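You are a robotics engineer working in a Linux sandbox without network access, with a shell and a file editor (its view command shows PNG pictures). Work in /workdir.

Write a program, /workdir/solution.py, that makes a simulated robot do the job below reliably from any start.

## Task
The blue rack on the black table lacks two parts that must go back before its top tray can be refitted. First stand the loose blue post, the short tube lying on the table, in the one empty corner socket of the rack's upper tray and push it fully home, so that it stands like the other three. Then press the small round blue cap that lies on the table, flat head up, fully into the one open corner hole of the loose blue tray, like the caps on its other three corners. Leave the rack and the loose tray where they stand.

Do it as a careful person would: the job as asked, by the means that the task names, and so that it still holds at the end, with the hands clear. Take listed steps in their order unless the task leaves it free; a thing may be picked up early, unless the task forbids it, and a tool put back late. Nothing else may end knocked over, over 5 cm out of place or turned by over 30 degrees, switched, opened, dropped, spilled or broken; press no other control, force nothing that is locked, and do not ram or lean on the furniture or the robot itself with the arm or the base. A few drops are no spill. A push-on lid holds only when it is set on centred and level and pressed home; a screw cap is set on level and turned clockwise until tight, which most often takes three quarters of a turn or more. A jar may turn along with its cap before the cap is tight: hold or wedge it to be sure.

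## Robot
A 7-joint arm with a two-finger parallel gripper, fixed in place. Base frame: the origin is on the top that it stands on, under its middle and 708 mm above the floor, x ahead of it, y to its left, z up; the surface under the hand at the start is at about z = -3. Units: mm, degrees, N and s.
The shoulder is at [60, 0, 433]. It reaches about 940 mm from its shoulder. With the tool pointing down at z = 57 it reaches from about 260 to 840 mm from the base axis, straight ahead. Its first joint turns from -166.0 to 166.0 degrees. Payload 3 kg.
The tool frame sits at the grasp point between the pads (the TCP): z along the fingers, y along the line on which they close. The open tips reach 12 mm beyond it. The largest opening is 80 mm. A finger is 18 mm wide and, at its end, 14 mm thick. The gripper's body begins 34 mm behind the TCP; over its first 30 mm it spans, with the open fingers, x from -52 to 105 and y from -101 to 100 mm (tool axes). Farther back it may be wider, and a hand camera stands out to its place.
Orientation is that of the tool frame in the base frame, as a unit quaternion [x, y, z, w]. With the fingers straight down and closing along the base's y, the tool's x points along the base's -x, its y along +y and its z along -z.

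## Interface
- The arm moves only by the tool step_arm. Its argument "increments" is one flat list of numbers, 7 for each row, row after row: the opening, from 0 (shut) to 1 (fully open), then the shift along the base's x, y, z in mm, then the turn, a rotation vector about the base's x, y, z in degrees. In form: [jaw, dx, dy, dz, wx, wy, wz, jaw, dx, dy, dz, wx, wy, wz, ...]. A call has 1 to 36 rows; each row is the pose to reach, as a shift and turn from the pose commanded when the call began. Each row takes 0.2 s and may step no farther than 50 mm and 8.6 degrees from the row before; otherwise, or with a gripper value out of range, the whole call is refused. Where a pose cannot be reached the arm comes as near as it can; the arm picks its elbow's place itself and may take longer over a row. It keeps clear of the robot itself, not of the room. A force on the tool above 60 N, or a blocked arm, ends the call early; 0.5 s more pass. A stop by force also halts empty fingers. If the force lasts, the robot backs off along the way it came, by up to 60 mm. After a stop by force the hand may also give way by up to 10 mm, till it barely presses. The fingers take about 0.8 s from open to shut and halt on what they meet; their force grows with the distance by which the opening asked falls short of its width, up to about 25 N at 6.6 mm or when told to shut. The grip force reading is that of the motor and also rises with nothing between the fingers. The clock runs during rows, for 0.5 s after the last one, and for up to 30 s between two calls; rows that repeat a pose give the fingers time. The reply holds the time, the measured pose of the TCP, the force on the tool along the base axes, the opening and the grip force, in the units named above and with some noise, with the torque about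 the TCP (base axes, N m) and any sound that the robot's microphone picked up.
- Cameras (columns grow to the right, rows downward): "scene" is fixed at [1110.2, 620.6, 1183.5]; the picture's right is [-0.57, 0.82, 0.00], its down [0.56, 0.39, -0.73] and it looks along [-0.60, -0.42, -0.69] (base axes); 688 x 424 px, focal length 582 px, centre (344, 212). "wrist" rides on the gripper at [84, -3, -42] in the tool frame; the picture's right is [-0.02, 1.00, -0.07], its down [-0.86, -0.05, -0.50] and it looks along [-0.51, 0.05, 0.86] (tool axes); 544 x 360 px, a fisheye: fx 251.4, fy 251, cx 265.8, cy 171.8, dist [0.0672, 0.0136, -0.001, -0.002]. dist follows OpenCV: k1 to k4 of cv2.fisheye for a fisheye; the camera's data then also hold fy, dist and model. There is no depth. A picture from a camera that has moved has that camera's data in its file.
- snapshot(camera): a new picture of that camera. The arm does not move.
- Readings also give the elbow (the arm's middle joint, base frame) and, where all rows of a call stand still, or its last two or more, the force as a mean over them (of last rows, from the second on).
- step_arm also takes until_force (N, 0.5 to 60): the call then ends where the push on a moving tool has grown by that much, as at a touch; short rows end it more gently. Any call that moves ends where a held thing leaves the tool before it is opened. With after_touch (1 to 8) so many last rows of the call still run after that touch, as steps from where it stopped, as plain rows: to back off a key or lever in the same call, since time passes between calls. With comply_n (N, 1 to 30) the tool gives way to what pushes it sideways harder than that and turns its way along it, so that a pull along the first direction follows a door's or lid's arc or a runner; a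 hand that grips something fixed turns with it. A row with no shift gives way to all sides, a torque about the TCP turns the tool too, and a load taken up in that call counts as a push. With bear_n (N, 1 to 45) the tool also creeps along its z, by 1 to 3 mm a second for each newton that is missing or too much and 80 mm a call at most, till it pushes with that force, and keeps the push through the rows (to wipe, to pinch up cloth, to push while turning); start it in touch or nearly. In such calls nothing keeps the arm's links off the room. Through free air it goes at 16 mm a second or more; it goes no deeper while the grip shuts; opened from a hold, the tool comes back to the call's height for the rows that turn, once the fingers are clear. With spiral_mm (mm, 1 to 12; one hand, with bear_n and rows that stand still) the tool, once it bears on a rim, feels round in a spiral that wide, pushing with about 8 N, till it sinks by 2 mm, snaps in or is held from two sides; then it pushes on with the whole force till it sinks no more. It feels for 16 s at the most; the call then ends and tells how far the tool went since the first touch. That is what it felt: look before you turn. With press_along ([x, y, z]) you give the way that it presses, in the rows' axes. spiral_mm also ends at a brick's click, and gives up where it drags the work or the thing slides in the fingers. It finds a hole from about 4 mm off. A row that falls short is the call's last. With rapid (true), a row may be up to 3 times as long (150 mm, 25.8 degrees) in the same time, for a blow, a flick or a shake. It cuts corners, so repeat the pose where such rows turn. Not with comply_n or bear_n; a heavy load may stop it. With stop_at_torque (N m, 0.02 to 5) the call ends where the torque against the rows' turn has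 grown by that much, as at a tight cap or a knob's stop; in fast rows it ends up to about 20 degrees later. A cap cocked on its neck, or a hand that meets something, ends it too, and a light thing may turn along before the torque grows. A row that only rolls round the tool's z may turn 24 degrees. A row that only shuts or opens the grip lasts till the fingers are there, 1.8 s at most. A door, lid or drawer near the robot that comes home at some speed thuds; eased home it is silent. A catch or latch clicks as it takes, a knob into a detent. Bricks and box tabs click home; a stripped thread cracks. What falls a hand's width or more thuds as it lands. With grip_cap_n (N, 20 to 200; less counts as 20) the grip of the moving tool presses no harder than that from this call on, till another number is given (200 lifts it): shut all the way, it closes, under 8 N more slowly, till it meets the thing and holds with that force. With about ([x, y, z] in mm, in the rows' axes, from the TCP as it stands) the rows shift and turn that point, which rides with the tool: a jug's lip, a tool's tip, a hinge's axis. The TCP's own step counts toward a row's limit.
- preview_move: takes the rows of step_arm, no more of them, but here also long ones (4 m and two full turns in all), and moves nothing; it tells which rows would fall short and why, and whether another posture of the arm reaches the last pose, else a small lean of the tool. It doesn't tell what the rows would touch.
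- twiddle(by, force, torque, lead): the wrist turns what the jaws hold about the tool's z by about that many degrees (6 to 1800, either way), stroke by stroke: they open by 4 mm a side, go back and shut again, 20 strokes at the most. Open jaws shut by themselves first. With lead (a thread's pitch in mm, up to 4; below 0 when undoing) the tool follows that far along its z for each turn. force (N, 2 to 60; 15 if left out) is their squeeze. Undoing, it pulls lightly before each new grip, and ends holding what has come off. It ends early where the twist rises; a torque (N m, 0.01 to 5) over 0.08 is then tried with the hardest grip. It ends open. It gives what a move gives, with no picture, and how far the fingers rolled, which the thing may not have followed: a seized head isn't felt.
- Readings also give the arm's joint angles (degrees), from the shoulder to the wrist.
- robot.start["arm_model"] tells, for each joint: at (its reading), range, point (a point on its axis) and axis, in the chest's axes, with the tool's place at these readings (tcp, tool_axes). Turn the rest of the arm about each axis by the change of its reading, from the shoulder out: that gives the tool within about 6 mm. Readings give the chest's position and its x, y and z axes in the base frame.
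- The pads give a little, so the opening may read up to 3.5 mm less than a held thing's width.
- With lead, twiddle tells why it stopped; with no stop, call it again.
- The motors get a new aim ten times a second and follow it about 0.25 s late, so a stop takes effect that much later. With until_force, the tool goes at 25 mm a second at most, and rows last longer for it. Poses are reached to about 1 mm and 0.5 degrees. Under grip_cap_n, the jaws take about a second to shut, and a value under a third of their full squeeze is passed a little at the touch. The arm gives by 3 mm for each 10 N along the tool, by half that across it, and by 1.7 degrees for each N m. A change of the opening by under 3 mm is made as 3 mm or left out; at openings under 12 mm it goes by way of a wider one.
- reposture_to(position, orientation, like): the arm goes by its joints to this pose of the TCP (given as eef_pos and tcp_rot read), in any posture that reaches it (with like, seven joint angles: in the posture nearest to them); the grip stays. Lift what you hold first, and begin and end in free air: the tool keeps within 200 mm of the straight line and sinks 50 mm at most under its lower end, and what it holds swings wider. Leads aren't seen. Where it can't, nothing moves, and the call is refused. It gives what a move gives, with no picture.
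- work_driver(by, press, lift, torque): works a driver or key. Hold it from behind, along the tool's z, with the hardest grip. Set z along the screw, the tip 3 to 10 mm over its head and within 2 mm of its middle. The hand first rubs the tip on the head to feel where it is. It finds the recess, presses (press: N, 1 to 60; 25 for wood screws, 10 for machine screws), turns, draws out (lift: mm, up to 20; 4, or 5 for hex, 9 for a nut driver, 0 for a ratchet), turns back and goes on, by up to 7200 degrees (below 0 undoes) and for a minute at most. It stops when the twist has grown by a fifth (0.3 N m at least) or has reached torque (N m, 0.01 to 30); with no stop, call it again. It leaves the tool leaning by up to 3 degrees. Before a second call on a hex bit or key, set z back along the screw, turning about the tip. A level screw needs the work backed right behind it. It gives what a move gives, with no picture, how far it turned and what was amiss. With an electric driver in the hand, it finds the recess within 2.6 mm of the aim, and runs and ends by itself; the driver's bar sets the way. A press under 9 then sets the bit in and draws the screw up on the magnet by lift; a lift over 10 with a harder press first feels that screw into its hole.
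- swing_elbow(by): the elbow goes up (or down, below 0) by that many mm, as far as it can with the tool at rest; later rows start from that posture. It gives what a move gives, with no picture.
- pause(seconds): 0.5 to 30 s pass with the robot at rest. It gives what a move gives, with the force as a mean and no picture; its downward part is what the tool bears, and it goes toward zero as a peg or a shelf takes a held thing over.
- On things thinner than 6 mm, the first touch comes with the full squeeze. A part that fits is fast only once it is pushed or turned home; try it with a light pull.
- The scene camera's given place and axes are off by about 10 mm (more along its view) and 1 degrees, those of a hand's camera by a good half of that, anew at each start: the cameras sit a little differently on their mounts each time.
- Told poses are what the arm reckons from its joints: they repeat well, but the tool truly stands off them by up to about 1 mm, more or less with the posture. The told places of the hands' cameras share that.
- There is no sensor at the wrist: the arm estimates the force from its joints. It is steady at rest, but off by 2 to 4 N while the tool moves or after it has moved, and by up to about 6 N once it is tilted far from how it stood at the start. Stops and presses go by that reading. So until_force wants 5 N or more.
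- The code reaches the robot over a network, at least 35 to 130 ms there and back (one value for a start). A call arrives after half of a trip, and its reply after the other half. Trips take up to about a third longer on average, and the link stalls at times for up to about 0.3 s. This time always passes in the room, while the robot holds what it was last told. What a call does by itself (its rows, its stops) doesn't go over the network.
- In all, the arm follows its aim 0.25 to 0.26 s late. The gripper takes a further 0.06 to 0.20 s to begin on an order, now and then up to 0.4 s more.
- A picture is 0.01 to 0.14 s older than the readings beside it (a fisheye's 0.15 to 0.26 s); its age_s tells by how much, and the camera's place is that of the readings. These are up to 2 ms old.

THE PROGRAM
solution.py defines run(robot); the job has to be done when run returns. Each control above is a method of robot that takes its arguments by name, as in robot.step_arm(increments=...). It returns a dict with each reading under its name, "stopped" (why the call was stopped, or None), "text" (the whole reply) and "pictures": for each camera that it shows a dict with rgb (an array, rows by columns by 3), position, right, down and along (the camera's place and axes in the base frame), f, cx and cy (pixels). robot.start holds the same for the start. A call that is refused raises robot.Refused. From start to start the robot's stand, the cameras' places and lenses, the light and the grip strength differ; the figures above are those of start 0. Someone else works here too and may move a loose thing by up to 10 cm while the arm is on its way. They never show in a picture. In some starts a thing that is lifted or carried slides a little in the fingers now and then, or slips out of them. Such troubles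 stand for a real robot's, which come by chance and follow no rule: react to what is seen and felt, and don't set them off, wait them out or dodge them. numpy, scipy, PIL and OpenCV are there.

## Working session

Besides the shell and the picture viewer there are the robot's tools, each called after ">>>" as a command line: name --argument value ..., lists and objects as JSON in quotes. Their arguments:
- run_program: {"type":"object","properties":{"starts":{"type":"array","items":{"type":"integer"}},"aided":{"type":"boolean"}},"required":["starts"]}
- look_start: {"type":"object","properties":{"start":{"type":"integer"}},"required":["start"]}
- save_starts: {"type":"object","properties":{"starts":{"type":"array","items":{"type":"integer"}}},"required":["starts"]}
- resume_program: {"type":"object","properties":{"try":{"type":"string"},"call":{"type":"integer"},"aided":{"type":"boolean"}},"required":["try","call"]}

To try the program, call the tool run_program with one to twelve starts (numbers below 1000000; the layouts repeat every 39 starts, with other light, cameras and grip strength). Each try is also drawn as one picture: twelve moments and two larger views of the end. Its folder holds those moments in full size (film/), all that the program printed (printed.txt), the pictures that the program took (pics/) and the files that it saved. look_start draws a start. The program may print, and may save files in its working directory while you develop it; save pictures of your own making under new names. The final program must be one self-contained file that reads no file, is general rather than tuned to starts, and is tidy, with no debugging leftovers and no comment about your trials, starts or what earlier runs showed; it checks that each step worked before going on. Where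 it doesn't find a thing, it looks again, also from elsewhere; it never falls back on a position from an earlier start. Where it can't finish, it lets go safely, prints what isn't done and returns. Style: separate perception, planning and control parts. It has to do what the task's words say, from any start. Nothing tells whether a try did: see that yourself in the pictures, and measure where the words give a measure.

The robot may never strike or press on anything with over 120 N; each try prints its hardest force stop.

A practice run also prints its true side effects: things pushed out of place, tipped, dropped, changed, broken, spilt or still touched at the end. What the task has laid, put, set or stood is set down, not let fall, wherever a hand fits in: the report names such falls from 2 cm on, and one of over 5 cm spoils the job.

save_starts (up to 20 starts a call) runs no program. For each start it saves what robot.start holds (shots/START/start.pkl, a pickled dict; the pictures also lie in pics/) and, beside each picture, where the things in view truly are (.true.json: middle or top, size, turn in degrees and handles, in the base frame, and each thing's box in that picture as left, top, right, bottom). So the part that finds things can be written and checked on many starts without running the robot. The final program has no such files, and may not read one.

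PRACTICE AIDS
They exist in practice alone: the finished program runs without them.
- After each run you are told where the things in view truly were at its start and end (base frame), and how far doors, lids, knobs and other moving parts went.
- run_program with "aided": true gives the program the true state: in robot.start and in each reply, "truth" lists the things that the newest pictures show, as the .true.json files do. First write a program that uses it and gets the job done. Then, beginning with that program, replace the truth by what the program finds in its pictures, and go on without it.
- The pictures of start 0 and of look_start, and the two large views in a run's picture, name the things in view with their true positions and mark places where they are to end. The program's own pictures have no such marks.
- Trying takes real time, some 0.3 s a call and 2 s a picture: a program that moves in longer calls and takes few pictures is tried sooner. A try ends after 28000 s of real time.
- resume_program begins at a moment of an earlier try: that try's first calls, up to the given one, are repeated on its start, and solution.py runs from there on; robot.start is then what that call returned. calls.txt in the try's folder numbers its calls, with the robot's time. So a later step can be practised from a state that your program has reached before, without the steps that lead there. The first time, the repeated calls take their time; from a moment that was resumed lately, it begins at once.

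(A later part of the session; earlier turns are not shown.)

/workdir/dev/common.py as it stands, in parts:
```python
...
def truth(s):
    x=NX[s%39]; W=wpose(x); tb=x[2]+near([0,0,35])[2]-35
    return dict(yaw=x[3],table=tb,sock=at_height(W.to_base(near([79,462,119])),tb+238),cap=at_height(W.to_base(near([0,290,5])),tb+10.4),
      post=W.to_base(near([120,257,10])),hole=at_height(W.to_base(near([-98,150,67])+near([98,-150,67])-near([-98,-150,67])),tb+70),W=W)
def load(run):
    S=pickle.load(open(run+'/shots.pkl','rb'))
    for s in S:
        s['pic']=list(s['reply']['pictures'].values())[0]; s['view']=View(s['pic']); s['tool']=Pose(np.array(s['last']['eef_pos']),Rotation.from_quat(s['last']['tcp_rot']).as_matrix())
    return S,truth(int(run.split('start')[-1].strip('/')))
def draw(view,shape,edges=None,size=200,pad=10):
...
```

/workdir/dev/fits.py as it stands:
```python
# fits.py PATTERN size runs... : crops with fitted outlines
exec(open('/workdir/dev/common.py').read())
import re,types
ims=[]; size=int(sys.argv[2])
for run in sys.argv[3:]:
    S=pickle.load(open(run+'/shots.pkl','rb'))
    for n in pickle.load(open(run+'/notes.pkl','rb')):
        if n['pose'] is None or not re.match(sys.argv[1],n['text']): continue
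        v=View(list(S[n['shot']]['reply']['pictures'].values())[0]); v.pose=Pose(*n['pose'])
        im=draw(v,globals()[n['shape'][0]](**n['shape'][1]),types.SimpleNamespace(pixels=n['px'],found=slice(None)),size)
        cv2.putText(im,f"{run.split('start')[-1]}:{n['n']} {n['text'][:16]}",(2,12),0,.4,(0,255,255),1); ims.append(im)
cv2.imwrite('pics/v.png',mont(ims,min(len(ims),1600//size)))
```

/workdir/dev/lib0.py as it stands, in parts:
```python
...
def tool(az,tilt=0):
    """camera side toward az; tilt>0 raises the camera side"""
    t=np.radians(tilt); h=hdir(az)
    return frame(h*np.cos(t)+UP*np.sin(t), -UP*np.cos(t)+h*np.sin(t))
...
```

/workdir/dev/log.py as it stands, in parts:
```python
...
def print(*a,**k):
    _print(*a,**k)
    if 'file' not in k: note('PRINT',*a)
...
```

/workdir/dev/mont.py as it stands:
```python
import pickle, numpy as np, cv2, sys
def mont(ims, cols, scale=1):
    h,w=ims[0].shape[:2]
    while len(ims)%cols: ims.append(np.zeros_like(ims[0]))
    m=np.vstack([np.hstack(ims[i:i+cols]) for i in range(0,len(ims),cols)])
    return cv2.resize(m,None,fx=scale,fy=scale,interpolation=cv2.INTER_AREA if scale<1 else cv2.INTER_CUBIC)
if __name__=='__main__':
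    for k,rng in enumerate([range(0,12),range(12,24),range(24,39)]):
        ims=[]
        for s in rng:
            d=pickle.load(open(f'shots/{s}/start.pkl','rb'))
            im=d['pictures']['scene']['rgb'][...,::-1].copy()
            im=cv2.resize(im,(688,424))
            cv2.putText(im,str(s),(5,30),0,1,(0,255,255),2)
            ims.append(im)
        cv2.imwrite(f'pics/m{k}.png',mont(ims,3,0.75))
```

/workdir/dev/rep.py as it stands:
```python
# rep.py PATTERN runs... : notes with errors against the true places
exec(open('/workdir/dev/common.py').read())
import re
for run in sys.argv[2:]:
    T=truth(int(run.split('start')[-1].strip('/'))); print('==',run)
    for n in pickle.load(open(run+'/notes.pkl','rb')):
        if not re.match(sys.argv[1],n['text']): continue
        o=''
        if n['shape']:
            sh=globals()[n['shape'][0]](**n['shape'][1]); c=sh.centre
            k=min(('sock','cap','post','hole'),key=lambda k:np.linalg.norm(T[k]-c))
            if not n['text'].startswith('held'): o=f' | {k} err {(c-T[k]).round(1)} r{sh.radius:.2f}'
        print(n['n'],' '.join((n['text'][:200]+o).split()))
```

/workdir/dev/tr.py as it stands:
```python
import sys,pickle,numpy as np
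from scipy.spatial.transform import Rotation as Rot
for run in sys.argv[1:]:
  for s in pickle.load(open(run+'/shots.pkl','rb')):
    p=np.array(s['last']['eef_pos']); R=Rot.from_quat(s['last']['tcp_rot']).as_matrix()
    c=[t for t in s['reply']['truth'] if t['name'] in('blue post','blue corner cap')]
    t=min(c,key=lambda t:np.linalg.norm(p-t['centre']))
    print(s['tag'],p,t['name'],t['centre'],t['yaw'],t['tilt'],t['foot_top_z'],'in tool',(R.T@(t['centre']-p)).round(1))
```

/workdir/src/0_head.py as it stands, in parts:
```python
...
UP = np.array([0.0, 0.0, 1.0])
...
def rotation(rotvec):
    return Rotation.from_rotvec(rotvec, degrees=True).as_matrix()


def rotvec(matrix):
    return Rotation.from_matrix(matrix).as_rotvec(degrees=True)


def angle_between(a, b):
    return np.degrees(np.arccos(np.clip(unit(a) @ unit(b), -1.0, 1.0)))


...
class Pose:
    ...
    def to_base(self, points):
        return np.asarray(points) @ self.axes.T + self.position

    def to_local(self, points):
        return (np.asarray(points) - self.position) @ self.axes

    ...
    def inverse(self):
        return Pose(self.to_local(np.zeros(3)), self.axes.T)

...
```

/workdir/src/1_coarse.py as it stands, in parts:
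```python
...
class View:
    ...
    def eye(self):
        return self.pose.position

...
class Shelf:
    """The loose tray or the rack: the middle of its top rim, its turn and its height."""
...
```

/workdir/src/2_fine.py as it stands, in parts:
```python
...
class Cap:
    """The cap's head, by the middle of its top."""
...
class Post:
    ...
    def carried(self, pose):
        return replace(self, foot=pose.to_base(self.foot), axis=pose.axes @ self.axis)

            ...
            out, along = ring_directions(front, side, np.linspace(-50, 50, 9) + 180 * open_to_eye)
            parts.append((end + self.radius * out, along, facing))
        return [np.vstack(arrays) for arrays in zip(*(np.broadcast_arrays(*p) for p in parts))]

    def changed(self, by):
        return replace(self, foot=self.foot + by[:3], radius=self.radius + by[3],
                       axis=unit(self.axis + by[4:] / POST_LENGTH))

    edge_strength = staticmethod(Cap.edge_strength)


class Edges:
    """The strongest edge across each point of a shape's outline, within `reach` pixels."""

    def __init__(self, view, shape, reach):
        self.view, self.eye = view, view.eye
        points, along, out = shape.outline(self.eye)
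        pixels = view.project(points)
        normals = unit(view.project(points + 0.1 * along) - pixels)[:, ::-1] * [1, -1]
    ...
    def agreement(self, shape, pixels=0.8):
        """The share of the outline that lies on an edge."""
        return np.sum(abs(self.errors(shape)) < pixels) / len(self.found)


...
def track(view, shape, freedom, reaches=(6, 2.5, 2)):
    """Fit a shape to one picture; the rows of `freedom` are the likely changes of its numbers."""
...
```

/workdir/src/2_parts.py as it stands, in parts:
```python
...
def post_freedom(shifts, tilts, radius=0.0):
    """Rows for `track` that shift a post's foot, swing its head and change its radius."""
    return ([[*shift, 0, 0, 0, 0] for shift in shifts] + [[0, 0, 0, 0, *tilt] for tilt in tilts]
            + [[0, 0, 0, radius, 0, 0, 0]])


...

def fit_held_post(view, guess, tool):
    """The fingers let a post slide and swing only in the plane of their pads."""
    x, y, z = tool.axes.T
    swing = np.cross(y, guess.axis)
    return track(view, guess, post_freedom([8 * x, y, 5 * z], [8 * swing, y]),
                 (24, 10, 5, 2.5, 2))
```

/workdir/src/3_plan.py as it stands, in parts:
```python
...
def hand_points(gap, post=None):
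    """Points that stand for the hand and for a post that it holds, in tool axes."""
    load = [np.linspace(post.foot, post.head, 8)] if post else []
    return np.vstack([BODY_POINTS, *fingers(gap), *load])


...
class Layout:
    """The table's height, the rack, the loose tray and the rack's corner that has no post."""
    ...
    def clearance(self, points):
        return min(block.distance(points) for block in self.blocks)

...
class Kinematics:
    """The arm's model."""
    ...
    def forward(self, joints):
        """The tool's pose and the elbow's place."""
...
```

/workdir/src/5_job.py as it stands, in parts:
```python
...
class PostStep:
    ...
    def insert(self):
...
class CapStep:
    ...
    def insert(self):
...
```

```bash
cd /workdir && python3 dev/rep.py . runs/014_start0 | head -60 | cut -c1-170; python3 dev/rep.py . runs/014_start18 runs/014_start21 | cut -c1-200; tail -32 runs/014_start18/log.txt | grep -v '#' | cut -c1-190
```

```text
== runs/014_start0
5 shelves [0.75 0.87]
5 darkness [93.32 7.36 0. 0. ]
8 corner 0 0.32 1.00 | sock err [ 3.7 -0.4 0.1] r9.40
11 socket 0.98 0.97 | sock err [ 3.6 -3.5 0.1] r10.20
14 socket 0.35 0.97 | sock err [ 2.1 -1.6 2.2] r9.90
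17 socket 1.03 1.00 | sock err [2.9 0.7 1.6] r9.85
20 socket 0.75 0.94 | sock err [0.3 0.3 0.4] r10.06
23 socket 0.39 1.00 | sock err [0.4 0.6 0.2] r9.84
26 socket 0.24 1.00 | sock err [1.7 0.2 0.2] r9.45
26 calibrated [-3.02 -3.04 1.11 -0.27 0.06 -0.01] [0.90 0.97 1.00 1.00 1.00 0.97 0.81] | sock err [0.5 0.4 0.5] r9.81
26 find post 0.75 | post err [-2.7 1. 0. ] r9.90
30 post 0.82 0.83 PostGrip(headward=([-0.62, 0.79, 0. ]), distance=70.0, skew=0) | post err [-0.9 1.3 0. ] r9.78
37 held 1.00 Post(foot=([69.77, 0.06, 4.7 ]), axis=([-1., -0., -0.]), radius=(9.9), shown=52.0)
41 held 0.68 Post(foot=([68.19, 2.19, 9.99]), axis=([-1. , -0.01, -0.01]), radius=(9.9), shown=52.0)
44 held 0.60 Post(foot=([68.11, 2.01, 9.44]), axis=([-1. , -0. , -0.01]), radius=(9.9), shown=52.0)
46 peck [-0. 0. 0.] -2.58 [-1.90 -1.90 2.30]
50 held 0.65 Post(foot=([68.26, 2.26, 10.44]), axis=([-1. , -0.01, -0.03]), radius=(9.9), shown=52.0)
54 peck [-0. 0. 0.] -2.35 [-1.70 -1.20 3.00]
59 peck [ 0.7 -1.21 0. ] -2.05 [-1.00 -2.20 3.40]
64 peck [-0.7 1.21 0. ] -2.25 [-1.30 -1.50 2.20]
67 peck [-0.7 -1.22 0. ] -2.35 [-1.10 -1.00 2.80]
71 peck [ 1.4 0.01 -0. ] -2.25 [-2.10 -1.50 2.90]
76 peck [-1.4 -0.01 0. ] -2.35 [-1.20 -3.40 2.90]
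79 peck [0.7 1.22 0. ] -2.15 [-0.70 -1.70 1.80]
83 held 0.63 Post(foot=([68.15, 2.6 , 11.12]), axis=([-1. , -0.01, -0.04]), radius=(9.9), shown=52.0)
87 peck [-0. 0. 0.] -2.12 [-0.20 -2.40 1.20]
92 peck [ 0.7 -1.21 0. ] -2.22 [-1.10 -2.60 3.70]
97 peck [-0.7 1.21 0. ] -2.42 [-0.60 -2.70 2.10]
101 peck [-0.7 -1.22 0. ] -2.32 [-0.90 -2.30 1.80]
104 peck [ 1.4 0.01 -0. ] -2.12 [0.50 -1.10 2.20]
107 peck [-1.4 -0.01 0. ] -2.42 [-1.20 -1.40 2.70]
111 peck [0.7 1.22 0. ] -2.22 [-0.70 -2.00 1.30]
116 peck [ 0. -2.43 0. ] -2.12 [-0.40 -2.40 2.70]
120 peck [ 2.11 -1.2 -0. ] -2.32 [-1.40 -2.70 2.00]
125 peck [-2.11 1.2 0. ] -2.22 [-0.70 -2.90 3.50]
129 peck [-0. 2.43 0. ] -2.22 [-1.60 -2.40 3.30]
134 peck [ 1.41 -2.42 0. ] -2.32 [-2.80 -2.20 2.20]
139 peck [-1.41 2.42 0. ] -2.22 [-1.00 -1.60 2.60]
144 peck [-2.1 -1.23 0. ] -2.12 [-1.70 -0.50 0.50]
147 peck [2.1 1.23 0. ] -2.32 [-1.30 -2.60 3.70]
152 peck [-1.4 -2.44 0. ] -2.02 [-1.10 -2.20 2.40]
157 peck [ 2.81 0.02 -0. ] -2.32 [-0.90 -1.60 3.40]
161 peck [-2.81 -0.02 0. ] -2.42 [-0.80 -1.40 2.40]
166 peck [1.4 2.44 0. ] -2.52 [-1.30 -2.20 3.20]
167 PRINT Setback in standing the post in the rack's empty socket: the post does not go into the socket.
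169 REFUSED reposture_to it found no way there; nothing moved {'position': [307.0, 96.0, 209.0], 'like': [72.0, 12.0, -58.0, 150.0, -155.0, -25.0, 42.0]}
171 REFUSED reposture_to it found no way there; nothing moved {'position': [307.0, 96.0, 209.0], 'like': [72.0, 12.0, -58.0, 150.0, -155.0, -25.0, 42.0]}
183 shelves [0.75 0.88]
183 darkness [97.36 9.67 0. 0. ]
186 corner 0 0.31 1.00 | sock err [0.7 0.5 0.1] r9.32
189 socket 0.96 1.00 | sock err [0.6 0.5 0.1] r9.92
192 socket 0.40 0.97 | sock err [ 2.8 -1. 1.6] r9.79
195 socket 1.04 0.90 | sock err [3.2 0.9 0.6] r9.93
198 socket 0.73 0.84 | sock err [ 0.5 -0. -0.6] r10.12
201 socket 0.40 1.00 | sock err [ 0.5 0.3 -0.8] r9.91
204 socket 0.28 1.00 | sock err [ 2.1 -0.1 -1. ] r9.59
204 calibrated [-3.02 -3.52 1.41 -0.3 0.02 -0.01] [0.74 1.00 1.00 1.00 0.90 1.00 0.68] | sock err [ 0.7 0.2 -0.7] r9.87
204 find post 0.75 | post err [-2.2 -3.7 0. ] r9.90
208 post 0.82 0.85 PostGrip(headward=([-0.62, 0.79, 0. ]), distance=70.0, skew=0) | post err [ 1.3 -1.7 0. ] r9.78
== runs/014_start18
6 shelves [0.73 0.87]
6 darkness [84.52 7.08 0. 0. ]
9 corner 0 0.38 0.90 | sock err [-5.1 -6.9 1. ] r9.93
12 socket 0.98 1.00 | sock err [-4.2 -7.3 1. ] r10.88
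15 socket 0.50 0.94 | sock err [-4.3 -6.9 1.2] r10.76
18 socket 1.09 1.00 | sock err [ 5. -2.4 4. ] r10.28
21 socket 0.78 0.94 | sock err [-0.2 0.2 1.9] r10.58
24 socket 0.44 0.97 | sock err [-0.5 0.1 1.6] r10.43
27 socket 0.34 1.00 | sock err [0.3 0.8 1.4] r9.76
27 calibrated [ 4.29 -4.26 2.74 -0.1 0.58 0.03] [0.45 0.77 0.94 1.00 1.00 0.97 0.87] | sock err [-0.2 0.1 1.4] r10.29
27 find post 0.83 | post err [ 4.9 -9.8 1. ] r9.90
32 post 0.89 0.88 PostGrip(headward=([-0.67, 0.74, 0. ]), distance=70.0, skew=0) | post err [ 1.3 -0.4 1. ] r10.18
39 held 1.00 Post(foot=([70.1 , 0.15, -0.29]), axis=([-1., -0., -0.]), radius=(9.9), shown=52.0)
40 REFUSED reposture_to it found no way there; nothing moved {'position': [362.0, 102.0, 167.0], 'like': [8.0, 12.0, 30.0, 161.0, -91.0, 59.0, -84.0]}
45 held 0.67 Post(foot=([69.01, 0.77, 2.2 ]), axis=([-1. , -0.01, -0.05]), radius=(9.9), shown=52.0)
48 held 0.68 Post(foot=([68.82, 0.85, 2.91]), axis=([-1. , -0.02, -0.06]), radius=(9.9), shown=52.0)
50 peck [-0. 0. 0.] 12.39 [0.50 -0.90 0.20]
58 PRINT Setback in standing the post in the rack's empty socket: the arm fell short of a pose.
63 PRINT Setback in standing the post in the rack's empty socket: the arm fell short of a pose.
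68 PRINT Setback in standing the post in the rack's empty socket: the arm fell short of a pose.
72 PRINT Setback in standing the post in the rack's empty socket: the arm fell short of a pose.
76 PRINT Setback in standing the post in the rack's empty socket: the arm fell short of a pose.
77 PRINT Not done: standing the post in the rack's empty socket.
77 PRINT Not done: pressing the cap into the loose tray's open hole.
== runs/014_start21
6 shelves [0.68 0.88]
6 darkness [16.99 64.91 0. 0. ]
9 corner 1 0.21 0.39 | sock err [-178. -105.8 6. ] r9.70
12 corner 1 0.16 0.52 | sock err [-174.1 -85.2 6. ] r10.01
15 corner 0 0.59 0.97 | sock err [1.9 1.4 6. ] r9.45
18 socket 0.58 0.94 | sock err [2.3 4.4 6. ] r9.41
21 socket 0.45 0.94 | sock err [ 4. -0. 3.3] r9.48
24 socket 0.84 1.00 | sock err [0.9 2.6 1.4] r9.44
27 socket 0.69 0.94 | sock err [0.2 0.4 1. ] r9.65
30 socket 0.38 0.97 | sock err [0.1 0.5 0.6] r9.54
33 socket 0.37 1.00 | sock err [ 0.3 -0.3 0.4] r9.47
33 calibrated [-1.06 -0.57 0.87 0.21 -0.22 -0.02] [0.97 0.87 0.90 1.00 1.00 0.97 1.00] | sock err [0.3 0.3 0.4] r9.56
33 find post 0.82 | post err [1.3 4. 6. ] r9.90
34 PRINT Setback in standing the post in the rack's empty socket: there is no clear way for the arm.
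38 shelves [0.70 0.89]
38 find post 0.81 | post err [ 2.3 -0.9 6. ] r9.90
43 post 0.95 0.83 PostGrip(headward=([-0.67, 0.74, 0. ]), distance=70.0, skew=0) | post err [-1.1 2.3 6. ] r9.21
50 held 0.98 Post(foot=([68.08, -0.27, 8.02]), axis=([-1. , -0.01, -0. ]), radius=(9.9), shown=52.0)
51 REFUSED reposture_to it found no way there; nothing moved {'position': [488.0, -4.0, 162.0], 'like': [42.0, 23.0, -30.0, 143.0, -62.0, 40.0, -151.0]}
57 held 0.46 Post(foot=([67.6 , 0.75, 13.18]), axis=([-1. , -0. , -0.01]), radius=(9.9), shown=52.0)
57 PRINT Setback in standing the post in the rack's empty socket: the post has shifted too far in the fingers.
60 REFUSED reposture_to it found no way there; nothing moved {'position': [381.0, 25.0, 74.0], 'like': [10.0, 35.0, -16.0, 140.0, -126.0, -11.0, -8.0]}
62 REFUSED reposture_to it found no way there; nothing moved {'position': [381.0, 25.0, 74.0], 'like': [10.0, 35.0, -16.0, 140.0, -126.0, -11.0, -8.0]}
73 shelves [0.71 0.89]
73 find post 0.81 | post err [3.7 0.6 0.7] r9.90
78 post 0.93 0.85 PostGrip(headward=([-0.67, 0.74, 0. ]), distance=70.0, skew=0) | post err [-1.5 3.7 0.7] r9.61
85 held 1.00 Post(foot=([68.57, -0.62, 7.52]), axis=([-1. , -0.01, 0. ]), radius=(9.9), shown=52.0)
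86 REFUSED reposture_to it found no way there; nothing moved {'position': [489.0, -2.0, 312.0], 'like': [101.0, 31.0, -72.0, 152.0, -80.0, 63.0, -201.0]}
87 REFUSED reposture_to it found no way there; nothing moved {'position': [465.0, -28.0, 126.0], 'like': [56.0, 33.0, -45.0, 147.0, -99.0, 26.0, -109.0]}
88 REFUSED reposture_to it found no way there; nothing moved {'position': [419.0, -8.0, 75.0], 'like': [33.0, 34.0, -31.0, 144.0, -108.0, 7.0, -64.0]}
88 PRINT Setback in standing the post in the rack's empty socket: a move was refused (it found no way there; nothing moved).
99 shelves [0.72 0.89]
99 find post 0.81 | post err [4.2 0.1 0.8] r9.90
104 post 0.94 0.82 PostGrip(headward=([-0.67, 0.74, 0. ]), distance=70.0, skew=0) | post err [0.1 4.6 0.8] r9.56
111 held 0.98 Post(foot=([68.89, -0.04, 7.81]), axis=([-1., -0., -0.]), radius=(9.9), shown=52.0)
112 REFUSED reposture_to it found no way there; nothing moved {'position': [490.0, -2.0, 312.0], 'like': [102.0, 31.0, -72.0, 152.0, -80.0, 62.0, -201.0]}
113 REFUSED reposture_to it found no way there; nothing moved {'position': [466.0, -27.0, 128.0], 'like': [57.0, 33.0, -46.0, 147.0, -98.0, 25.0, -109.0]}
114 REFUSED reposture_to it found no way there; nothing moved {'position': [421.0, -7.0, 77.0], 'like': [34.0, 34.0, -32.0, 144.0, -107.0, 7.0, -64.0]}
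114 PRINT Setback in standing the post in the rack's empty socket: a move was refused (it found no way there; nothing moved).
125 shelves [0.72 0.89]
125 find post 0.81 | post err [4.4 0.6 0.5] r9.90
130 post 0.94 0.82 PostGrip(headward=([-0.67, 0.74, 0. ]), distance=70.0, skew=0) | post err [0.6 4.3 0.5] r9.61
137 held 0.98 Post(foot=([69.77, -0.43, 7.97]), axis=([-1. , -0. , -0.01]), radius=(9.9), shown=52.0)
138 REFUSED reposture_to it found no way there; nothing moved {'position': [490.0, -2.0, 312.0], 'like': [102.0, 31.0, -73.0, 152.0, -79.0, 62.0, -201.0]}
139 REFUSED reposture_to it found no way there; nothing moved {'position': [468.0, -25.0, 129.0], 'like': [57.0, 33.0, -46.0, 146.0, -98.0, 25.0, -109.0]}
140 REFUSED reposture_to it found no way there; nothing moved {'position': [423.0, -6.0, 78.0], 'like': [35.0, 34.0, -33.0, 144.0, -108.0, 6.0, -63.0]}
140 PRINT Setback in standing the post in the rack's empty socket: a move was refused (it found no way there; nothing moved).
146 PRINT Not done: standing the post in the rack's empty socket.
146 PRINT Not done: pressing the cap into the loose tray's open hole.
53 step_ 81.8 [419.8, 43.2, 291.6] F [-1.1, -2.9, -0.7] g 0.0 q [3, 22, 35, 138, -62, 109, -195] {'d': [0.0, 0.0, 0.0]} 
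54 repos 85.4 [362.0, 101.4, 466.8] F [-0.6, -1.3, 0.9] g 0.0 q [21, -13, 15, 131, -25, 109, -184] {'like': [21, -13, 15, 131, -25, 109, -184]} 
55 repos 87.4 [423.3, -24.4, 399.1] F [1.6, 0.6, 2.1] g 0.0 q [23, -34, -26, 153, -16, 59, -170] {'like': [22, -34, -25, 153, -16, 59, -171]} 
56 step_ 88.4 [423.1, -24.7, 376.0] F [-0.5, 1.9, 1.0] g 0.0 q [23, -32, -27, 155, -17, 55, -170] {'d': [-0.1, -0.3, -23.7]} 
57 step_ 95.4 [426.1, -25.1, 358.1] F [-1.9, 1.5, 33.7] g 0.0 q [23, -30, -28, 157, -17, 51, -171] {'until_force': 42.0, 'd': [-0.0, -0.0, -32.0]}  heard: snap
58 step_ 96.6 [422.3, -24.8, 393.6] F [0.5, -0.2, 0.5] g 0.0 q [23, -34, -26, 154, -17, 58, -170] {'d': [0.0, 0.0, 50.0]} 
59 step_ 97.8 [422.9, -24.6, 443.8] F [1.6, -1.0, 0.0] g 0.0 q [23, -37, -24, 149, -16, 66, -170] {'d': [0.0, 0.0, 50.0]} 
60 repos 100.0 [423.2, -24.6, 399.4] F [0.1, 0.9, 1.1] g 0.0 q [33, -37, -35, 153, -24, 61, -165] {'like': [33, -37, -35, 153, -23, 61, -165]} 
61 step_ 101.1 [423.4, -24.7, 375.1] F [0.9, -0.2, 1.9] g 0.0 q [33, -35, -37, 155, -24, 57, -165] {'d': [0.0, -0.1, -24.0]} 
62 step_ 108.1 [425.7, -24.9, 357.9] F [-3.0, 0.8, 34.1] g 0.0 q [33, -33, -38, 156, -25, 53, -165] {'until_force': 42.0, 'd': [-0.0, -0.0, -32.0]} 
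63 step_ 109.3 [422.5, -25.1, 393.2] F [0.5, -1.0, -0.7] g 0.0 q [33, -37, -36, 154, -24, 60, -165] {'d': [0.0, 0.0, 50.0]} 
64 step_ 110.5 [422.9, -25.0, 443.2] F [-0.1, 1.0, -2.0] g 0.0 q [33, -40, -32, 148, -22, 68, -165] {'d': [0.0, 0.0, 50.0]} 
65 repos 112.6 [423.5, -24.7, 398.8] F [-1.1, -0.5, -0.3] g 0.0 q [33, -37, -35, 153, -23, 61, -165] {'like': [33, -37, -35, 153, -24, 61, -165]} 
66 step_ 113.6 [422.9, -24.8, 376.1] F [-0.9, -0.7, 0.5] g 0.0 q [33, -35, -36, 155, -24, 57, -165] {'d': [-0.3, -0.0, -23.4]} 
67 step_ 120.6 [425.3, -24.8, 358.1] F [-2.8, -0.1, 34.2] g 0.0 q [33, -33, -38, 156, -25, 53, -165] {'until_force': 42.0, 'd': [-0.0, -0.0, -32.0]} 
68 step_ 121.8 [422.4, -25.0, 394.4] F [-2.8, 0.6, -0.5] g 0.0 q [32, -37, -35, 153, -24, 60, -165] {'d': [0.0, 0.0, 50.0]} 
69 repos 123.7 [423.3, -25.1, 399.1] F [-1.3, 0.5, 0.2] g 0.0 q [32, -37, -35, 153, -23, 61, -165] {'like': [33, -37, -35, 153, -24, 61, -165]} 
70 step_ 124.7 [422.9, -24.0, 375.5] F [-0.5, -1.2, -0.1] g 0.0 q [33, -35, -36, 155, -24, 57, -165] {'d': [-0.1, 0.4, -23.7]} 
71 step_ 131.7 [425.5, -24.1, 358.1] F [-3.4, 1.0, 33.9] g 0.0 q [33, -33, -38, 156, -24, 53, -165] {'until_force': 42.0, 'd': [-0.0, -0.0, -32.0]} 
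72 step_ 133.0 [423.2, -24.4, 394.3] F [-1.3, 1.3, -2.0] g 0.0 q [32, -37, -35, 153, -24, 60, -165] {'d': [0.0, 0.0, 50.0]} 
73 repos 134.9 [423.2, -24.4, 399.1] F [-0.9, 1.7, -2.4] g 0.0 q [32, -37, -35, 153, -23, 61, -165] {'like': [33, -37, -35, 153, -24, 61, -165]} 
74 step_ 135.9 [423.1, -24.9, 375.9] F [-0.1, 0.0, 1.4] g 0.0 q [33, -35, -36, 155, -24, 57, -165] {'d': [0.0, -0.3, -23.7]} 
75 step_ 142.9 [426.1, -25.0, 357.8] F [-3.6, -0.5, 31.6] g 0.0 q [33, -33, -38, 156, -24, 53, -165] {'until_force': 42.0, 'd': [-0.0, -0.0, -32.0]} 
76 step_ 144.1 [423.5, -25.2, 393.8] F [-1.8, -0.8, -2.2] g 0.0 q [32, -37, -35, 153, -24, 60, -165] {'d': [0.0, 0.0, 50.0]} 
77 step_ 145.3 [423.2, -25.1, 444.3] F [-0.1, 0.4, -0.9] g 0.0 q [32, -40, -32, 148, -22, 69, -165] {'d': [0.0, 0.0, 50.0]} 
```

```bash
cd /workdir && cat > dev/t10.py <<'EOF'
exec(open('/workdir/dev/common.py').read())
import re
def chain(k,joints):
    angles = np.radians(joints - k.home)[:, None, None]
    turns = (np.eye(3) + np.sin(angles) * k.cross + (1 - np.cos(angles)) * k.cross @ k.cross)
    axes, shift, out = np.eye(3), np.zeros(3), []
    for turn, pivot in zip(turns, k.pivots):
        p=axes @ pivot + shift; axes = axes @ turn; shift = p - axes @ pivot; out.append(Pose(shift,axes))
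    return out
for run in sys.argv[1:]:
    s=int(run.split('start')[-1]); st=pickle.load(open(run+'/start.pkl','rb')); T=truth(s); W=T['W']; yaw=T['yaw']; k=Kinematics(st)
    if run==sys.argv[1]: print(k.home,k.pivots,np.array(st['arm_model']['axis']),k.tool)
    L=Layout(T['table'],Shelf(W.to_base([200,594,238]),yaw-9.3,238),Shelf(W.to_base([0,0,70]),yaw,70),2); seen=set()
    q=np.array(st['joint angles'])
    for l in open(run+'/log.txt'):
        m=re.search(r"'like': (\[.*?\])",l)
        if m:
            g=np.array(eval(m.group(1)),float); key=tuple((np.r_[q,g]/12).round())
            if key not in seen:
                seen.add(key); Q=np.linspace(q,g,30); P=[k.forward(j)[0] for j in Q]
                h=min(L.clearance(p.to_base(hand_points(20))) for p in P); w=[L.clearance(chain(k,j)[5].to_base(k.pivots[5:6])) for j in Q]
                z=np.array([p.position[2] for p in P]); pos=np.array([p.position for p in P]); dev=np.linalg.norm(pos-np.linspace(pos[0],pos[-1],30),axis=1).max()
                if 'REFUSED' in l or min(w)<130: print(s,'REF' if 'REFUSED' in l else 'ok ',q.astype(int),g.astype(int),f'hand {h:.0f} wrist {w[0]:.0f} {min(w):.0f} {w[-1]:.0f} sink {min(z[0],z[-1])-z.min():.0f} dev {dev:.0f}')
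        m=re.search(r" q (\[.*?\])",l)
        if m: q=np.array(eval(m.group(1)),float)
EOF
python3 dev/t10.py runs/014_start*; python3 dev/tr.py runs/014_start0 runs/014_start18 runs/014_start21 2>/dev/null| grep measure_grip | sed 's/.*\] blue post \[[^]]*\]//' | awk 'NR<=7||NR>25'; python3 dev/fits.py held 260 runs/014_start18 runs/014_start21 runs/014_start0; python3 -c "
import cv2; im=cv2.imread('/workdir/pics/v.png'); cv2.imwrite('/workdir/pics/v.png',im[:520])"
```

```text
[ 42.18 -15.24   1.95 142.44   0.63  52.79  43.65] [[ 59.9   0.  432.9]
 [ 59.9   0.  432.9]
 [ -1.7 -55.8 737.8]
 [ 55.4  -0.3 759.5]
 [312.1 246.  593. ]
 [312.1 246.  593. ]
 [375.7 306.8 486. ]] [[ 0.    0.    1.  ]
 [-0.67  0.74  0.  ]
 [-0.19 -0.18  0.96]
 [-0.7   0.72 -0.01]
 [ 0.58  0.55 -0.6 ]
 [-0.69  0.72 -0.  ]
 [ 0.   -0.   -1.  ]] Pose(position=array([375.7, 306.8, 386. ]), axes=array([[-1., -0.,  0.],
       [-0.,  1., -0.],
       [-0., -0., -1.]]))
0 REF [ 128   19 -104  159  -88   68 -206] [  72   12  -58  150 -155  -25   42] hand 38 wrist 271 230 230 sink 16 dev 109
0 REF [ 100   15  -81  155 -121   22  -83] [  72   12  -58  150 -155  -25   42] hand 64 wrist 251 230 230 sink 17 dev 30
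0 ok  [  73   12  -59  150 -155  -25   42] [  14   30   -4  148 -141   -3   22] hand 54 wrist 231 129 129 sink 0 dev 20
0 ok  [  11   29   -3  149 -134   -2   14] [ 30 -18  -1 159 -55  56   5] hand 59 wrist 123 123 317 sink 0 dev 88
0 REF [  37   11  -10  160 -111   46  -89] [  13   30   -4  147 -141   -3   21] hand 43 wrist 250 123 123 sink 0 dev 26
0 ok  [  23   20   -5  154 -126   22  -34] [  13   30   -4  147 -141   -3   21] hand 44 wrist 191 123 123 sink 0 dev 7
0 REF [  -1   30   40  123  -49  124 -191] [  13   30   -4  147 -141   -3   21] hand 54 wrist 348 123 123 sink 9 dev 179
0 REF [  4  30  20 135 -95  61 -85] [  13   30   -4  147 -141   -3   21] hand 55 wrist 220 123 123 sink 9 dev 53
0 ok  [   9   30    8  141 -118   29  -32] [  13   30   -4  147 -141   -3   21] hand 58 wrist 165 123 123 sink 9 dev 13
0 ok  [  12   29   -4  149 -135   -3   14] [ 32 -18  -3 160 -57  56   6] hand 60 wrist 122 122 312 sink 0 dev 88
0 REF [  8  30  16 135 -94  59 -85] [  13   30   -5  147 -141   -4   21] hand 52 wrist 218 117 117 sink 10 dev 52
0 ok  [  10   30    6  141 -117   28  -32] [  13   30   -5  147 -141   -4   21] hand 58 wrist 159 117 117 sink 10 dev 14
0 REF [  46   13  -16  160 -109   50  -87] [  14   30   -6  146 -141   -5   20] hand 43 wrist 258 116 116 sink 1 dev 30
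0 ok  [  28   22   -9  153 -124   23  -35] [  14   30   -6  146 -141   -5   20] hand 39 wrist 190 116 116 sink 1 dev 8
18 ok  [  38    5  -10  164 -100   36  -20] [  10   28    3  154 -146    3   27] hand 22 wrist 233 120 120 sink 0 dev 23
18 REF [   7   28    6  156 -140    5   22] [  8  12  30 161 -91  59 -84] hand 14 wrist 125 125 267 sink 0 dev 42
18 ok  [   7   28    6  156 -140    5   22] [   8   20   18  159 -115   32  -31] hand 14 wrist 125 125 200 sink 0 dev 11
21 REF [-12  30   0 150 -92   0 -50] [  42   23  -30  143  -62   40 -151] hand 40 wrist 135 135 248 sink 2 dev 35
21 REF [ 102   31  -73  152  -80   62 -200] [  10   35  -16  140 -126  -11   -8] hand 30 wrist 335 119 119 sink 5 dev 83
21 REF [  54   32  -43  146 -104   26 -105] [  10   35  -16  140 -126  -11   -8] hand 31 wrist 227 119 119 sink 4 dev 24
21 ok  [  29   32  -28  143 -114    9  -58] [  10   35  -16  140 -126  -11   -8] hand 42 wrist 165 119 119 sink 2 dev 6
21 ok  [  10   34  -17  141 -121  -12  -14] [ 20  -9 -11 151 -59  47 -13] hand 44 wrist 119 119 303 sink 0 dev 75
21 ok  [ 17  -9  -8 151 -61  46 -12] [  11   35  -18  139 -125  -12  -10] hand 43 wrist 303 113 113 sink 0 dev 77
21 REF [  10   34  -18  142 -117  -12  -18] [ 101   31  -72  152  -80   63 -201] hand 35 wrist 117 117 332 sink 6 dev 84
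21 REF [  10   34  -18  142 -117  -12  -18] [  56   33  -45  147  -99   26 -109] hand 33 wrist 117 117 226 sink 7 dev 27
21 REF [  10   34  -18  142 -117  -12  -18] [  33   34  -31  144 -108    7  -64] hand 30 wrist 117 117 168 sink 5 dev 7
21 ok  [  30   30  -36  143 -124  -21   -8] [   9   35  -14  138 -131  -12   -3] hand 55 wrist 148 120 120 sink 0 dev 5
21 ok  [ 21  -9 -11 152 -62  47 -11] [  11   35  -18  139 -125  -12  -11] hand 45 wrist 304 113 113 sink 0 dev 76
21 ok  [  32   31  -38  142 -123  -22   -8] [  10   35  -15  138 -131  -11   -2] hand 56 wrist 147 120 120 sink 0 dev 6
21 REF [  13   35  -20  141 -117  -13  -17] [ 102   31  -73  152  -79   62 -201] hand 36 wrist 117 117 335 sink 5 dev 80
21 REF [  13   35  -20  141 -117  -13  -17] [  57   33  -46  146  -98   25 -109] hand 37 wrist 117 117 227 sink 5 dev 25
21 REF [  13   35  -20  141 -117  -13  -17] [  35   34  -33  144 -108    6  -63] hand 34 wrist 117 117 169 sink 5 dev 7
 -141.0 90 [67.0, 86.0] in tool [ 9.2 -0.3  2.9]
 35.0 0 [294.0, 420.0] in tool [ 8.2 -0.2  3.6]
 35.0 1 [247.0, 374.0] in tool [ 8.9 -0.2  2.6]
 35.0 1 [248.0, 374.0] in tool [8.6 0.3 3. ]
 35.0 2 [248.0, 375.0] in tool [ 8.2 -0.2  3.1]
 -141.0 90 [65.0, 88.0] in tool [8.4 0.1 2.7]
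 42.0 0 [291.0, 418.0] in tool [ 9.  -0.2  3.5]
 -139.0 90 [66.0, 86.0] in tool [ 5.9 -0.1  2.8]
 3.0 0 [295.0, 421.0] in tool [7.3 0.4 1.8]
 3.0 3 [250.0, 377.0] in tool [7.6 0.8 2.1]
 -139.0 90 [60.0, 82.0] in tool [9.6 0.1 2.6]
 25.0 0 [286.0, 412.0] in tool [8.6 0.1 3.2]
 -139.0 90 [60.0, 82.0] in tool [10.3  0.2  2.5]
 -139.0 90 [61.0, 81.0] in tool [10.7 -0.3  2.3]
 -139.0 90 [61.0, 82.0] in tool [11.9 -0.   2. ]
```

View /workdir/pics/v.png

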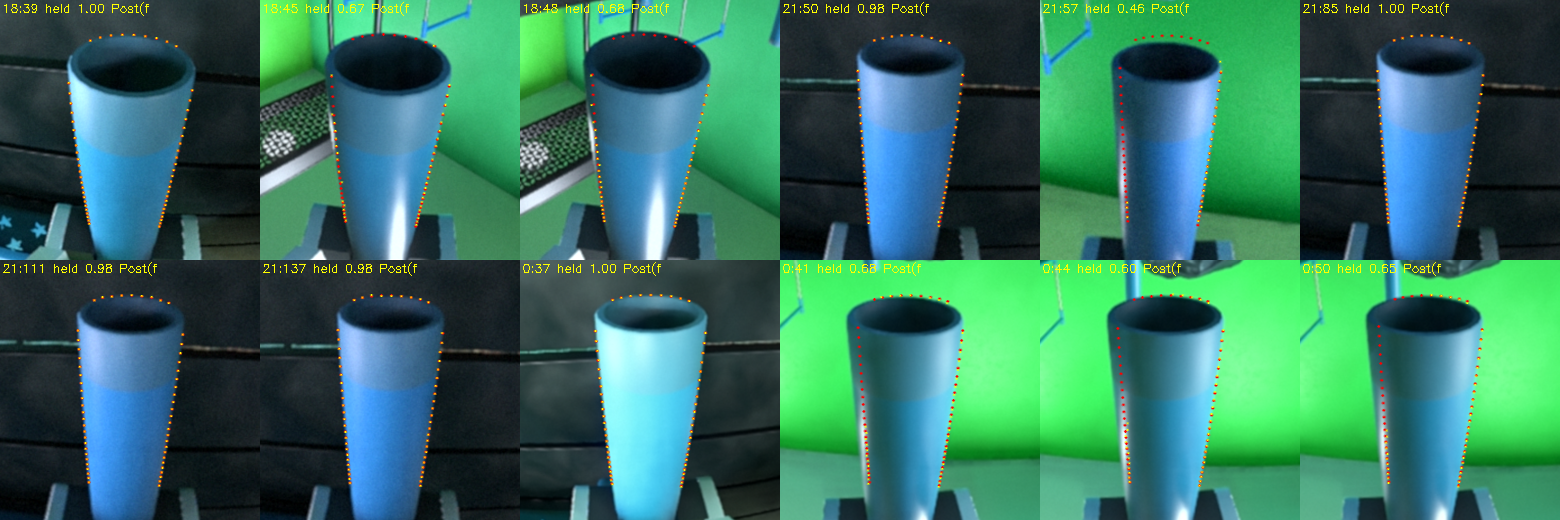

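```bash
cd /workdir && cat > dev/t11.py <<'EOF'
exec(open('/workdir/dev/common.py').read())
import re
rows=[]
for run in sys.argv[1:]:
    s=int(run.split('start')[-1]); st=pickle.load(open(run+'/start.pkl','rb')); T=truth(s); W=T['W']; yaw=T['yaw']; k=Kinematics(st); seen=set()
    q=np.array(st['joint angles']); gap=st['finger_gap']
    for l in open(run+'/log.txt'):
        m=re.search(r"'like': (\[.*?\])",l)
        if m:
            g=np.array(eval(m.group(1)),float); key=tuple((np.r_[q,g]/25).round())+('REF' in l,)
            if key not in seen and 10<gap<25:
                seen.add(key); Q=np.linspace(q,g,30); P=[k.forward(j)[0] for j in Q]; rv=rotvec(P[-1].axes@P[0].axes.T)
                od=max(np.linalg.norm(rotvec(p.axes@(rotation(rv*t)@P[0].axes).T)) for p,t in zip(P,np.linspace(0,1,30)))
                up=P[0].axes.T@UP; tilt=[angle_between(p.axes@up,UP) for p in P]
                rows.append(('REF' if 'REFUSED' in l else 'ok ',round(max(tilt)-tilt[-1],1),f'{s} tilt max {max(tilt):.0f} end {tilt[-1]:.0f} odev {od:.0f} turn {np.linalg.norm(rv):.0f} dq {abs(g-q).max():.0f}'))
        m=re.search(r" g (\S+) q (\[.*?\])",l)
        if m: q=np.array(eval(m.group(2)),float); gap=float(m.group(1))
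for r in sorted(rows): print(*r)
EOF
python3 dev/t11.py runs/014_start* runs/010* runs/012*
```

```text
REF 0.0 18 tilt max 53 end 53 odev 16 turn 91 dq 106
REF 0.0 21 tilt max 25 end 25 odev 2 turn 54 dq 46
REF 0.0 21 tilt max 25 end 25 odev 2 turn 55 dq 46
REF 0.0 21 tilt max 46 end 46 odev 10 turn 100 dq 101
REF 0.0 21 tilt max 48 end 48 odev 10 turn 103 dq 97
REF 0.0 21 tilt max 49 end 49 odev 9 turn 102 dq 92
REF 0.0 21 tilt max 50 end 50 odev 9 turn 104 dq 91
REF 0.0 21 tilt max 89 end 89 odev 42 turn 174 dq 183
REF 0.0 21 tilt max 89 end 89 odev 43 turn 173 dq 184
REF 0.0 21 tilt max 90 end 90 odev 43 turn 174 dq 183
REF 0.4 0 tilt max 55 end 54 odev 19 turn 80 dq 106
REF 0.5 0 tilt max 53 end 52 odev 14 turn 104 dq 110
REF 0.5 0 tilt max 57 end 56 odev 15 turn 106 dq 107
REF 1.8 0 tilt max 50 end 48 odev 16 turn 103 dq 125
REF 4.3 28 tilt max 5 end 1 odev 5 turn 1 dq 63
REF 13.0 21 tilt max 103 end 90 odev 45 turn 172 dq 192
REF 24.3 13 tilt max 25 end 0 odev 25 turn 1 dq 72
REF 28.4 0 tilt max 116 end 88 odev 66 turn 175 dq 248
REF 33.8 0 tilt max 122 end 88 odev 69 turn 143 dq 212
ok  0.0 0 tilt max 0 end 0 odev 0 turn 0 dq 12
ok  0.0 0 tilt max 105 end 105 odev 17 turn 108 dq 124
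ok  0.0 0 tilt max 110 end 110 odev 18 turn 110 dq 106
ok  0.0 0 tilt max 24 end 24 odev 4 turn 54 dq 66
ok  0.0 0 tilt max 27 end 27 odev 3 turn 55 dq 55
ok  0.0 0 tilt max 31 end 31 odev 5 turn 45 dq 53
ok  0.0 0 tilt max 39 end 39 odev 2 turn 86 dq 78
ok  0.0 0 tilt max 39 end 39 odev 3 turn 53 dq 55
ok  0.0 0 tilt max 40 end 40 odev 4 turn 54 dq 63
ok  0.0 0 tilt max 40 end 40 odev 5 turn 43 dq 53
ok  0.0 0 tilt max 41 end 41 odev 11 turn 93 dq 119
ok  0.0 0 tilt max 42 end 42 odev 4 turn 54 dq 54
ok  0.0 0 tilt max 51 end 51 odev 23 turn 103 dq 118
ok  0.0 0 tilt max 58 end 58 odev 2 turn 89 dq 76
ok  0.0 0 tilt max 89 end 89 odev 21 turn 143 dq 92
ok  0.0 0 tilt max 90 end 90 odev 22 turn 143 dq 94
ok  0.0 0 tilt max 98 end 98 odev 14 turn 100 dq 120
ok  0.0 0 tilt max 99 end 99 odev 15 turn 100 dq 121
ok  0.0 17 tilt max 1 end 1 odev 0 turn 2 dq 1
ok  0.0 17 tilt max 45 end 45 odev 12 turn 47 dq 81
ok  0.0 17 tilt max 45 end 45 odev 12 turn 48 dq 81
ok  0.0 17 tilt max 45 end 45 odev 12 turn 48 dq 81
ok  0.0 17 tilt max 45 end 45 odev 7 turn 48 dq 85
ok  0.0 17 tilt max 69 end 69 odev 13 turn 69 dq 65
ok  0.0 17 tilt max 69 end 69 odev 14 turn 70 dq 66
ok  0.0 17 tilt max 70 end 70 odev 13 turn 70 dq 65
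ok  0.0 17 tilt max 70 end 70 odev 13 turn 70 dq 65
ok  0.0 18 tilt max 102 end 102 odev 17 turn 102 dq 121
ok  0.0 18 tilt max 27 end 27 odev 4 turn 47 dq 53
ok  0.0 18 tilt max 41 end 41 odev 4 turn 49 dq 53
ok  0.0 21 tilt max 0 end 0 odev 1 turn 1 dq 21
ok  0.0 21 tilt max 1 end 1 odev 1 turn 1 dq 22
ok  0.0 21 tilt max 25 end 25 odev 3 turn 53 dq 50
ok  0.0 21 tilt max 26 end 26 odev 3 turn 55 dq 51
ok  0.0 21 tilt max 32 end 32 odev 3 turn 48 dq 51
ok  0.0 21 tilt max 35 end 35 odev 2 turn 53 dq 49
ok  0.0 21 tilt max 44 end 44 odev 10 turn 47 dq 67
ok  0.0 21 tilt max 68 end 68 odev 6 turn 82 dq 62
ok  0.0 21 tilt max 69 end 69 odev 7 turn 70 dq 57
ok  0.0 21 tilt max 82 end 82 odev 10 turn 87 dq 96
ok  0.1 0 tilt max 1 end 1 odev 1 turn 2 dq 16
ok  0.3 17 tilt max 1 end 1 odev 1 turn 1 dq 27
ok  0.3 21 tilt max 1 end 0 odev 1 turn 1 dq 23
ok  0.5 21 tilt max 1 end 0 odev 1 turn 0 dq 23
ok  2.4 0 tilt max 3 end 1 odev 4 turn 1 dq 59
ok  21.4 0 tilt max 22 end 0 odev 22 turn 1 dq 102
```

```bash
cd /workdir && cat > dev/ed.py <<'EOF'
def sub(f,*pairs):
    p='/workdir/src/'+f; s=open(p).read()
    for a,b in zip(pairs[::2],pairs[1::2]):
        assert s.count(a)==1,(f,s.count(a),a)
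        s=s.replace(a,b)
    open(p,'w').write(s)
def cut(f,a,b,new):
    p='/workdir/src/'+f; s=open(p).read(); i=s.index(a); j=s.index(b,i) if b else len(s)
    open(p,'w').write(s[:i]+new+s[j:])
EOF
python3 - <<'EOF'
import sys; sys.path.insert(0,'/workdir/dev')
from ed import *
sub('2_fine.py','''    edge_strength = staticmethod(Cap.edge_strength)
''','''    edge_strength = staticmethod(Cap.edge_strength)


class HeldPost(Post):
    """From close by, the post's flanks mirror the room, so its edges may have any colour."""

    @staticmethod
    def edge_strength(slope, blue_slope, rough):
        return np.linalg.norm(slope, axis=0)
''')
cut('2_parts.py','def fit_held_post',None,'''def fit_held_post(view, guess, tool):
    """The fingers let a post slide and swing only in the plane of their pads."""
    x, y, z = tool.axes.T
    freedom = post_freedom([8 * x, y, 5 * z], [8 * np.cross(y, guess.axis), y])
    fits = [track(view, replace(guess, foot=guess.foot + slide * x), freedom, reaches)
            for slide, reaches in ((0, (3, 2)), (0, (8, 3, 2)), (0, (20, 8, 3, 2)),
                                   (6, (20, 8, 3, 2)), (-6, (20, 8, 3, 2)))]
    return max(fits, key=lambda fit: fit[1].agreement(fit[0])
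               - np.linalg.norm(fit[0].foot - guess.foot) / 100)


''')
EOF
cat > dev/t12.py <<'EOF'
exec(open('/workdir/dev/common.py').read())
ims=[]
for run in sys.argv[1:]:
    S,T=load(run); print(run); k=0
    for n in pickle.load(open(run+'/notes.pkl','rb')):
        if not n['text'].startswith('held'): continue
        s=S[n['shot']]; v=s['view']; v.pose=Pose(*n['pose']); tool=s['tool']; k+=1
        if k>10: break
        if tool.axes[2,2]<-.9: held=HeldPost(np.array([70,0,2.1]),np.array([-1.,0,0]),shown=52)
        p,e=fit_held_post(v,held.carried(tool),tool); held=p.carried(tool.inverse())
        t=min([t for t in s['reply']['truth'] if t['name']=='blue post'],key=lambda t:np.linalg.norm(tool.position-t['centre']))
        print(n['n'],held.foot,held.axis[1:]*57.3,round(e.agreement(p),2),'true c',tool.to_local(t['centre']),t['tilt']); ims.append(draw(v,p,e,200))
cv2.imwrite('pics/v.png',mont(ims,8))
EOF
python3 dev/t12.py runs/014*
```

```text
runs/014_start0
37 [69.63  0.15  4.9 ] [-0.17 -0.25] 1.0 true c [ 9.21 -0.26  2.91] 90
41 [69.14  0.58  5.77] [-0.18 -0.79] 0.86 true c [ 8.2  -0.22  3.57] 0
44 [69.19  0.49  5.35] [-0.04 -0.29] 0.88 true c [ 8.87 -0.24  2.62] 1
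50 [69.36  0.36  5.43] [ 0.12 -0.03] 0.88 true c [8.56 0.3  3.05] 1
83 [69.3   0.43  5.32] [ 0.1  -0.15] 0.88 true c [ 8.23 -0.22  3.06] 2
216 [68.82  0.22  5.11] [-0.09 -0.32] 1.0 true c [8.4  0.05 2.69] 90
221 [69.26  0.32  6.61] [ 0.02 -0.39] 0.86 true c [ 9.   -0.19  3.48] 0
224 [69.47  0.39  6.61] [-0.06 -0.46] 0.89 true c [9.07 0.29 3.45] 1
232 [69.33  0.31  6.48] [-0.09 -0.59] 0.89 true c [8.59 0.38 3.15] 2
265 [69.48  0.51  6.77] [-0.15 -0.6 ] 0.89 true c [ 8.34 -0.51  3.61] 3
runs/014_start18
39 [70.09  0.16 -0.14] [-0.2  -0.38] 0.93 true c [ 5.94 -0.06  2.82] 90
45 [69.55  0.54  1.22] [-0.51 -1.77] 0.89 true c [7.3  0.41 1.82] 0
48 [69.9   0.54  1.72] [-0.63 -2.41] 0.82 true c [7.6  0.76 2.08] 3
runs/014_start21
50 [67.99 -0.27  8.34] [-0.24 -0.95] 0.91 true c [9.58 0.1  2.6 ] 90
57 [67.56 -0.12  8.96] [-0.15 -0.74] 0.86 true c [8.6  0.14 3.24] 0
85 [68.44 -0.6   7.77] [-0.22 -0.62] 0.98 true c [10.31  0.21  2.54] 90
111 [68.78 -0.02  8.04] [-0.23 -0.85] 0.93 true c [10.75 -0.33  2.32] 90
137 [69.59 -0.44  8.2 ] [ 0.04 -0.97] 0.93 true c [11.91 -0.03  2.  ] 90
```

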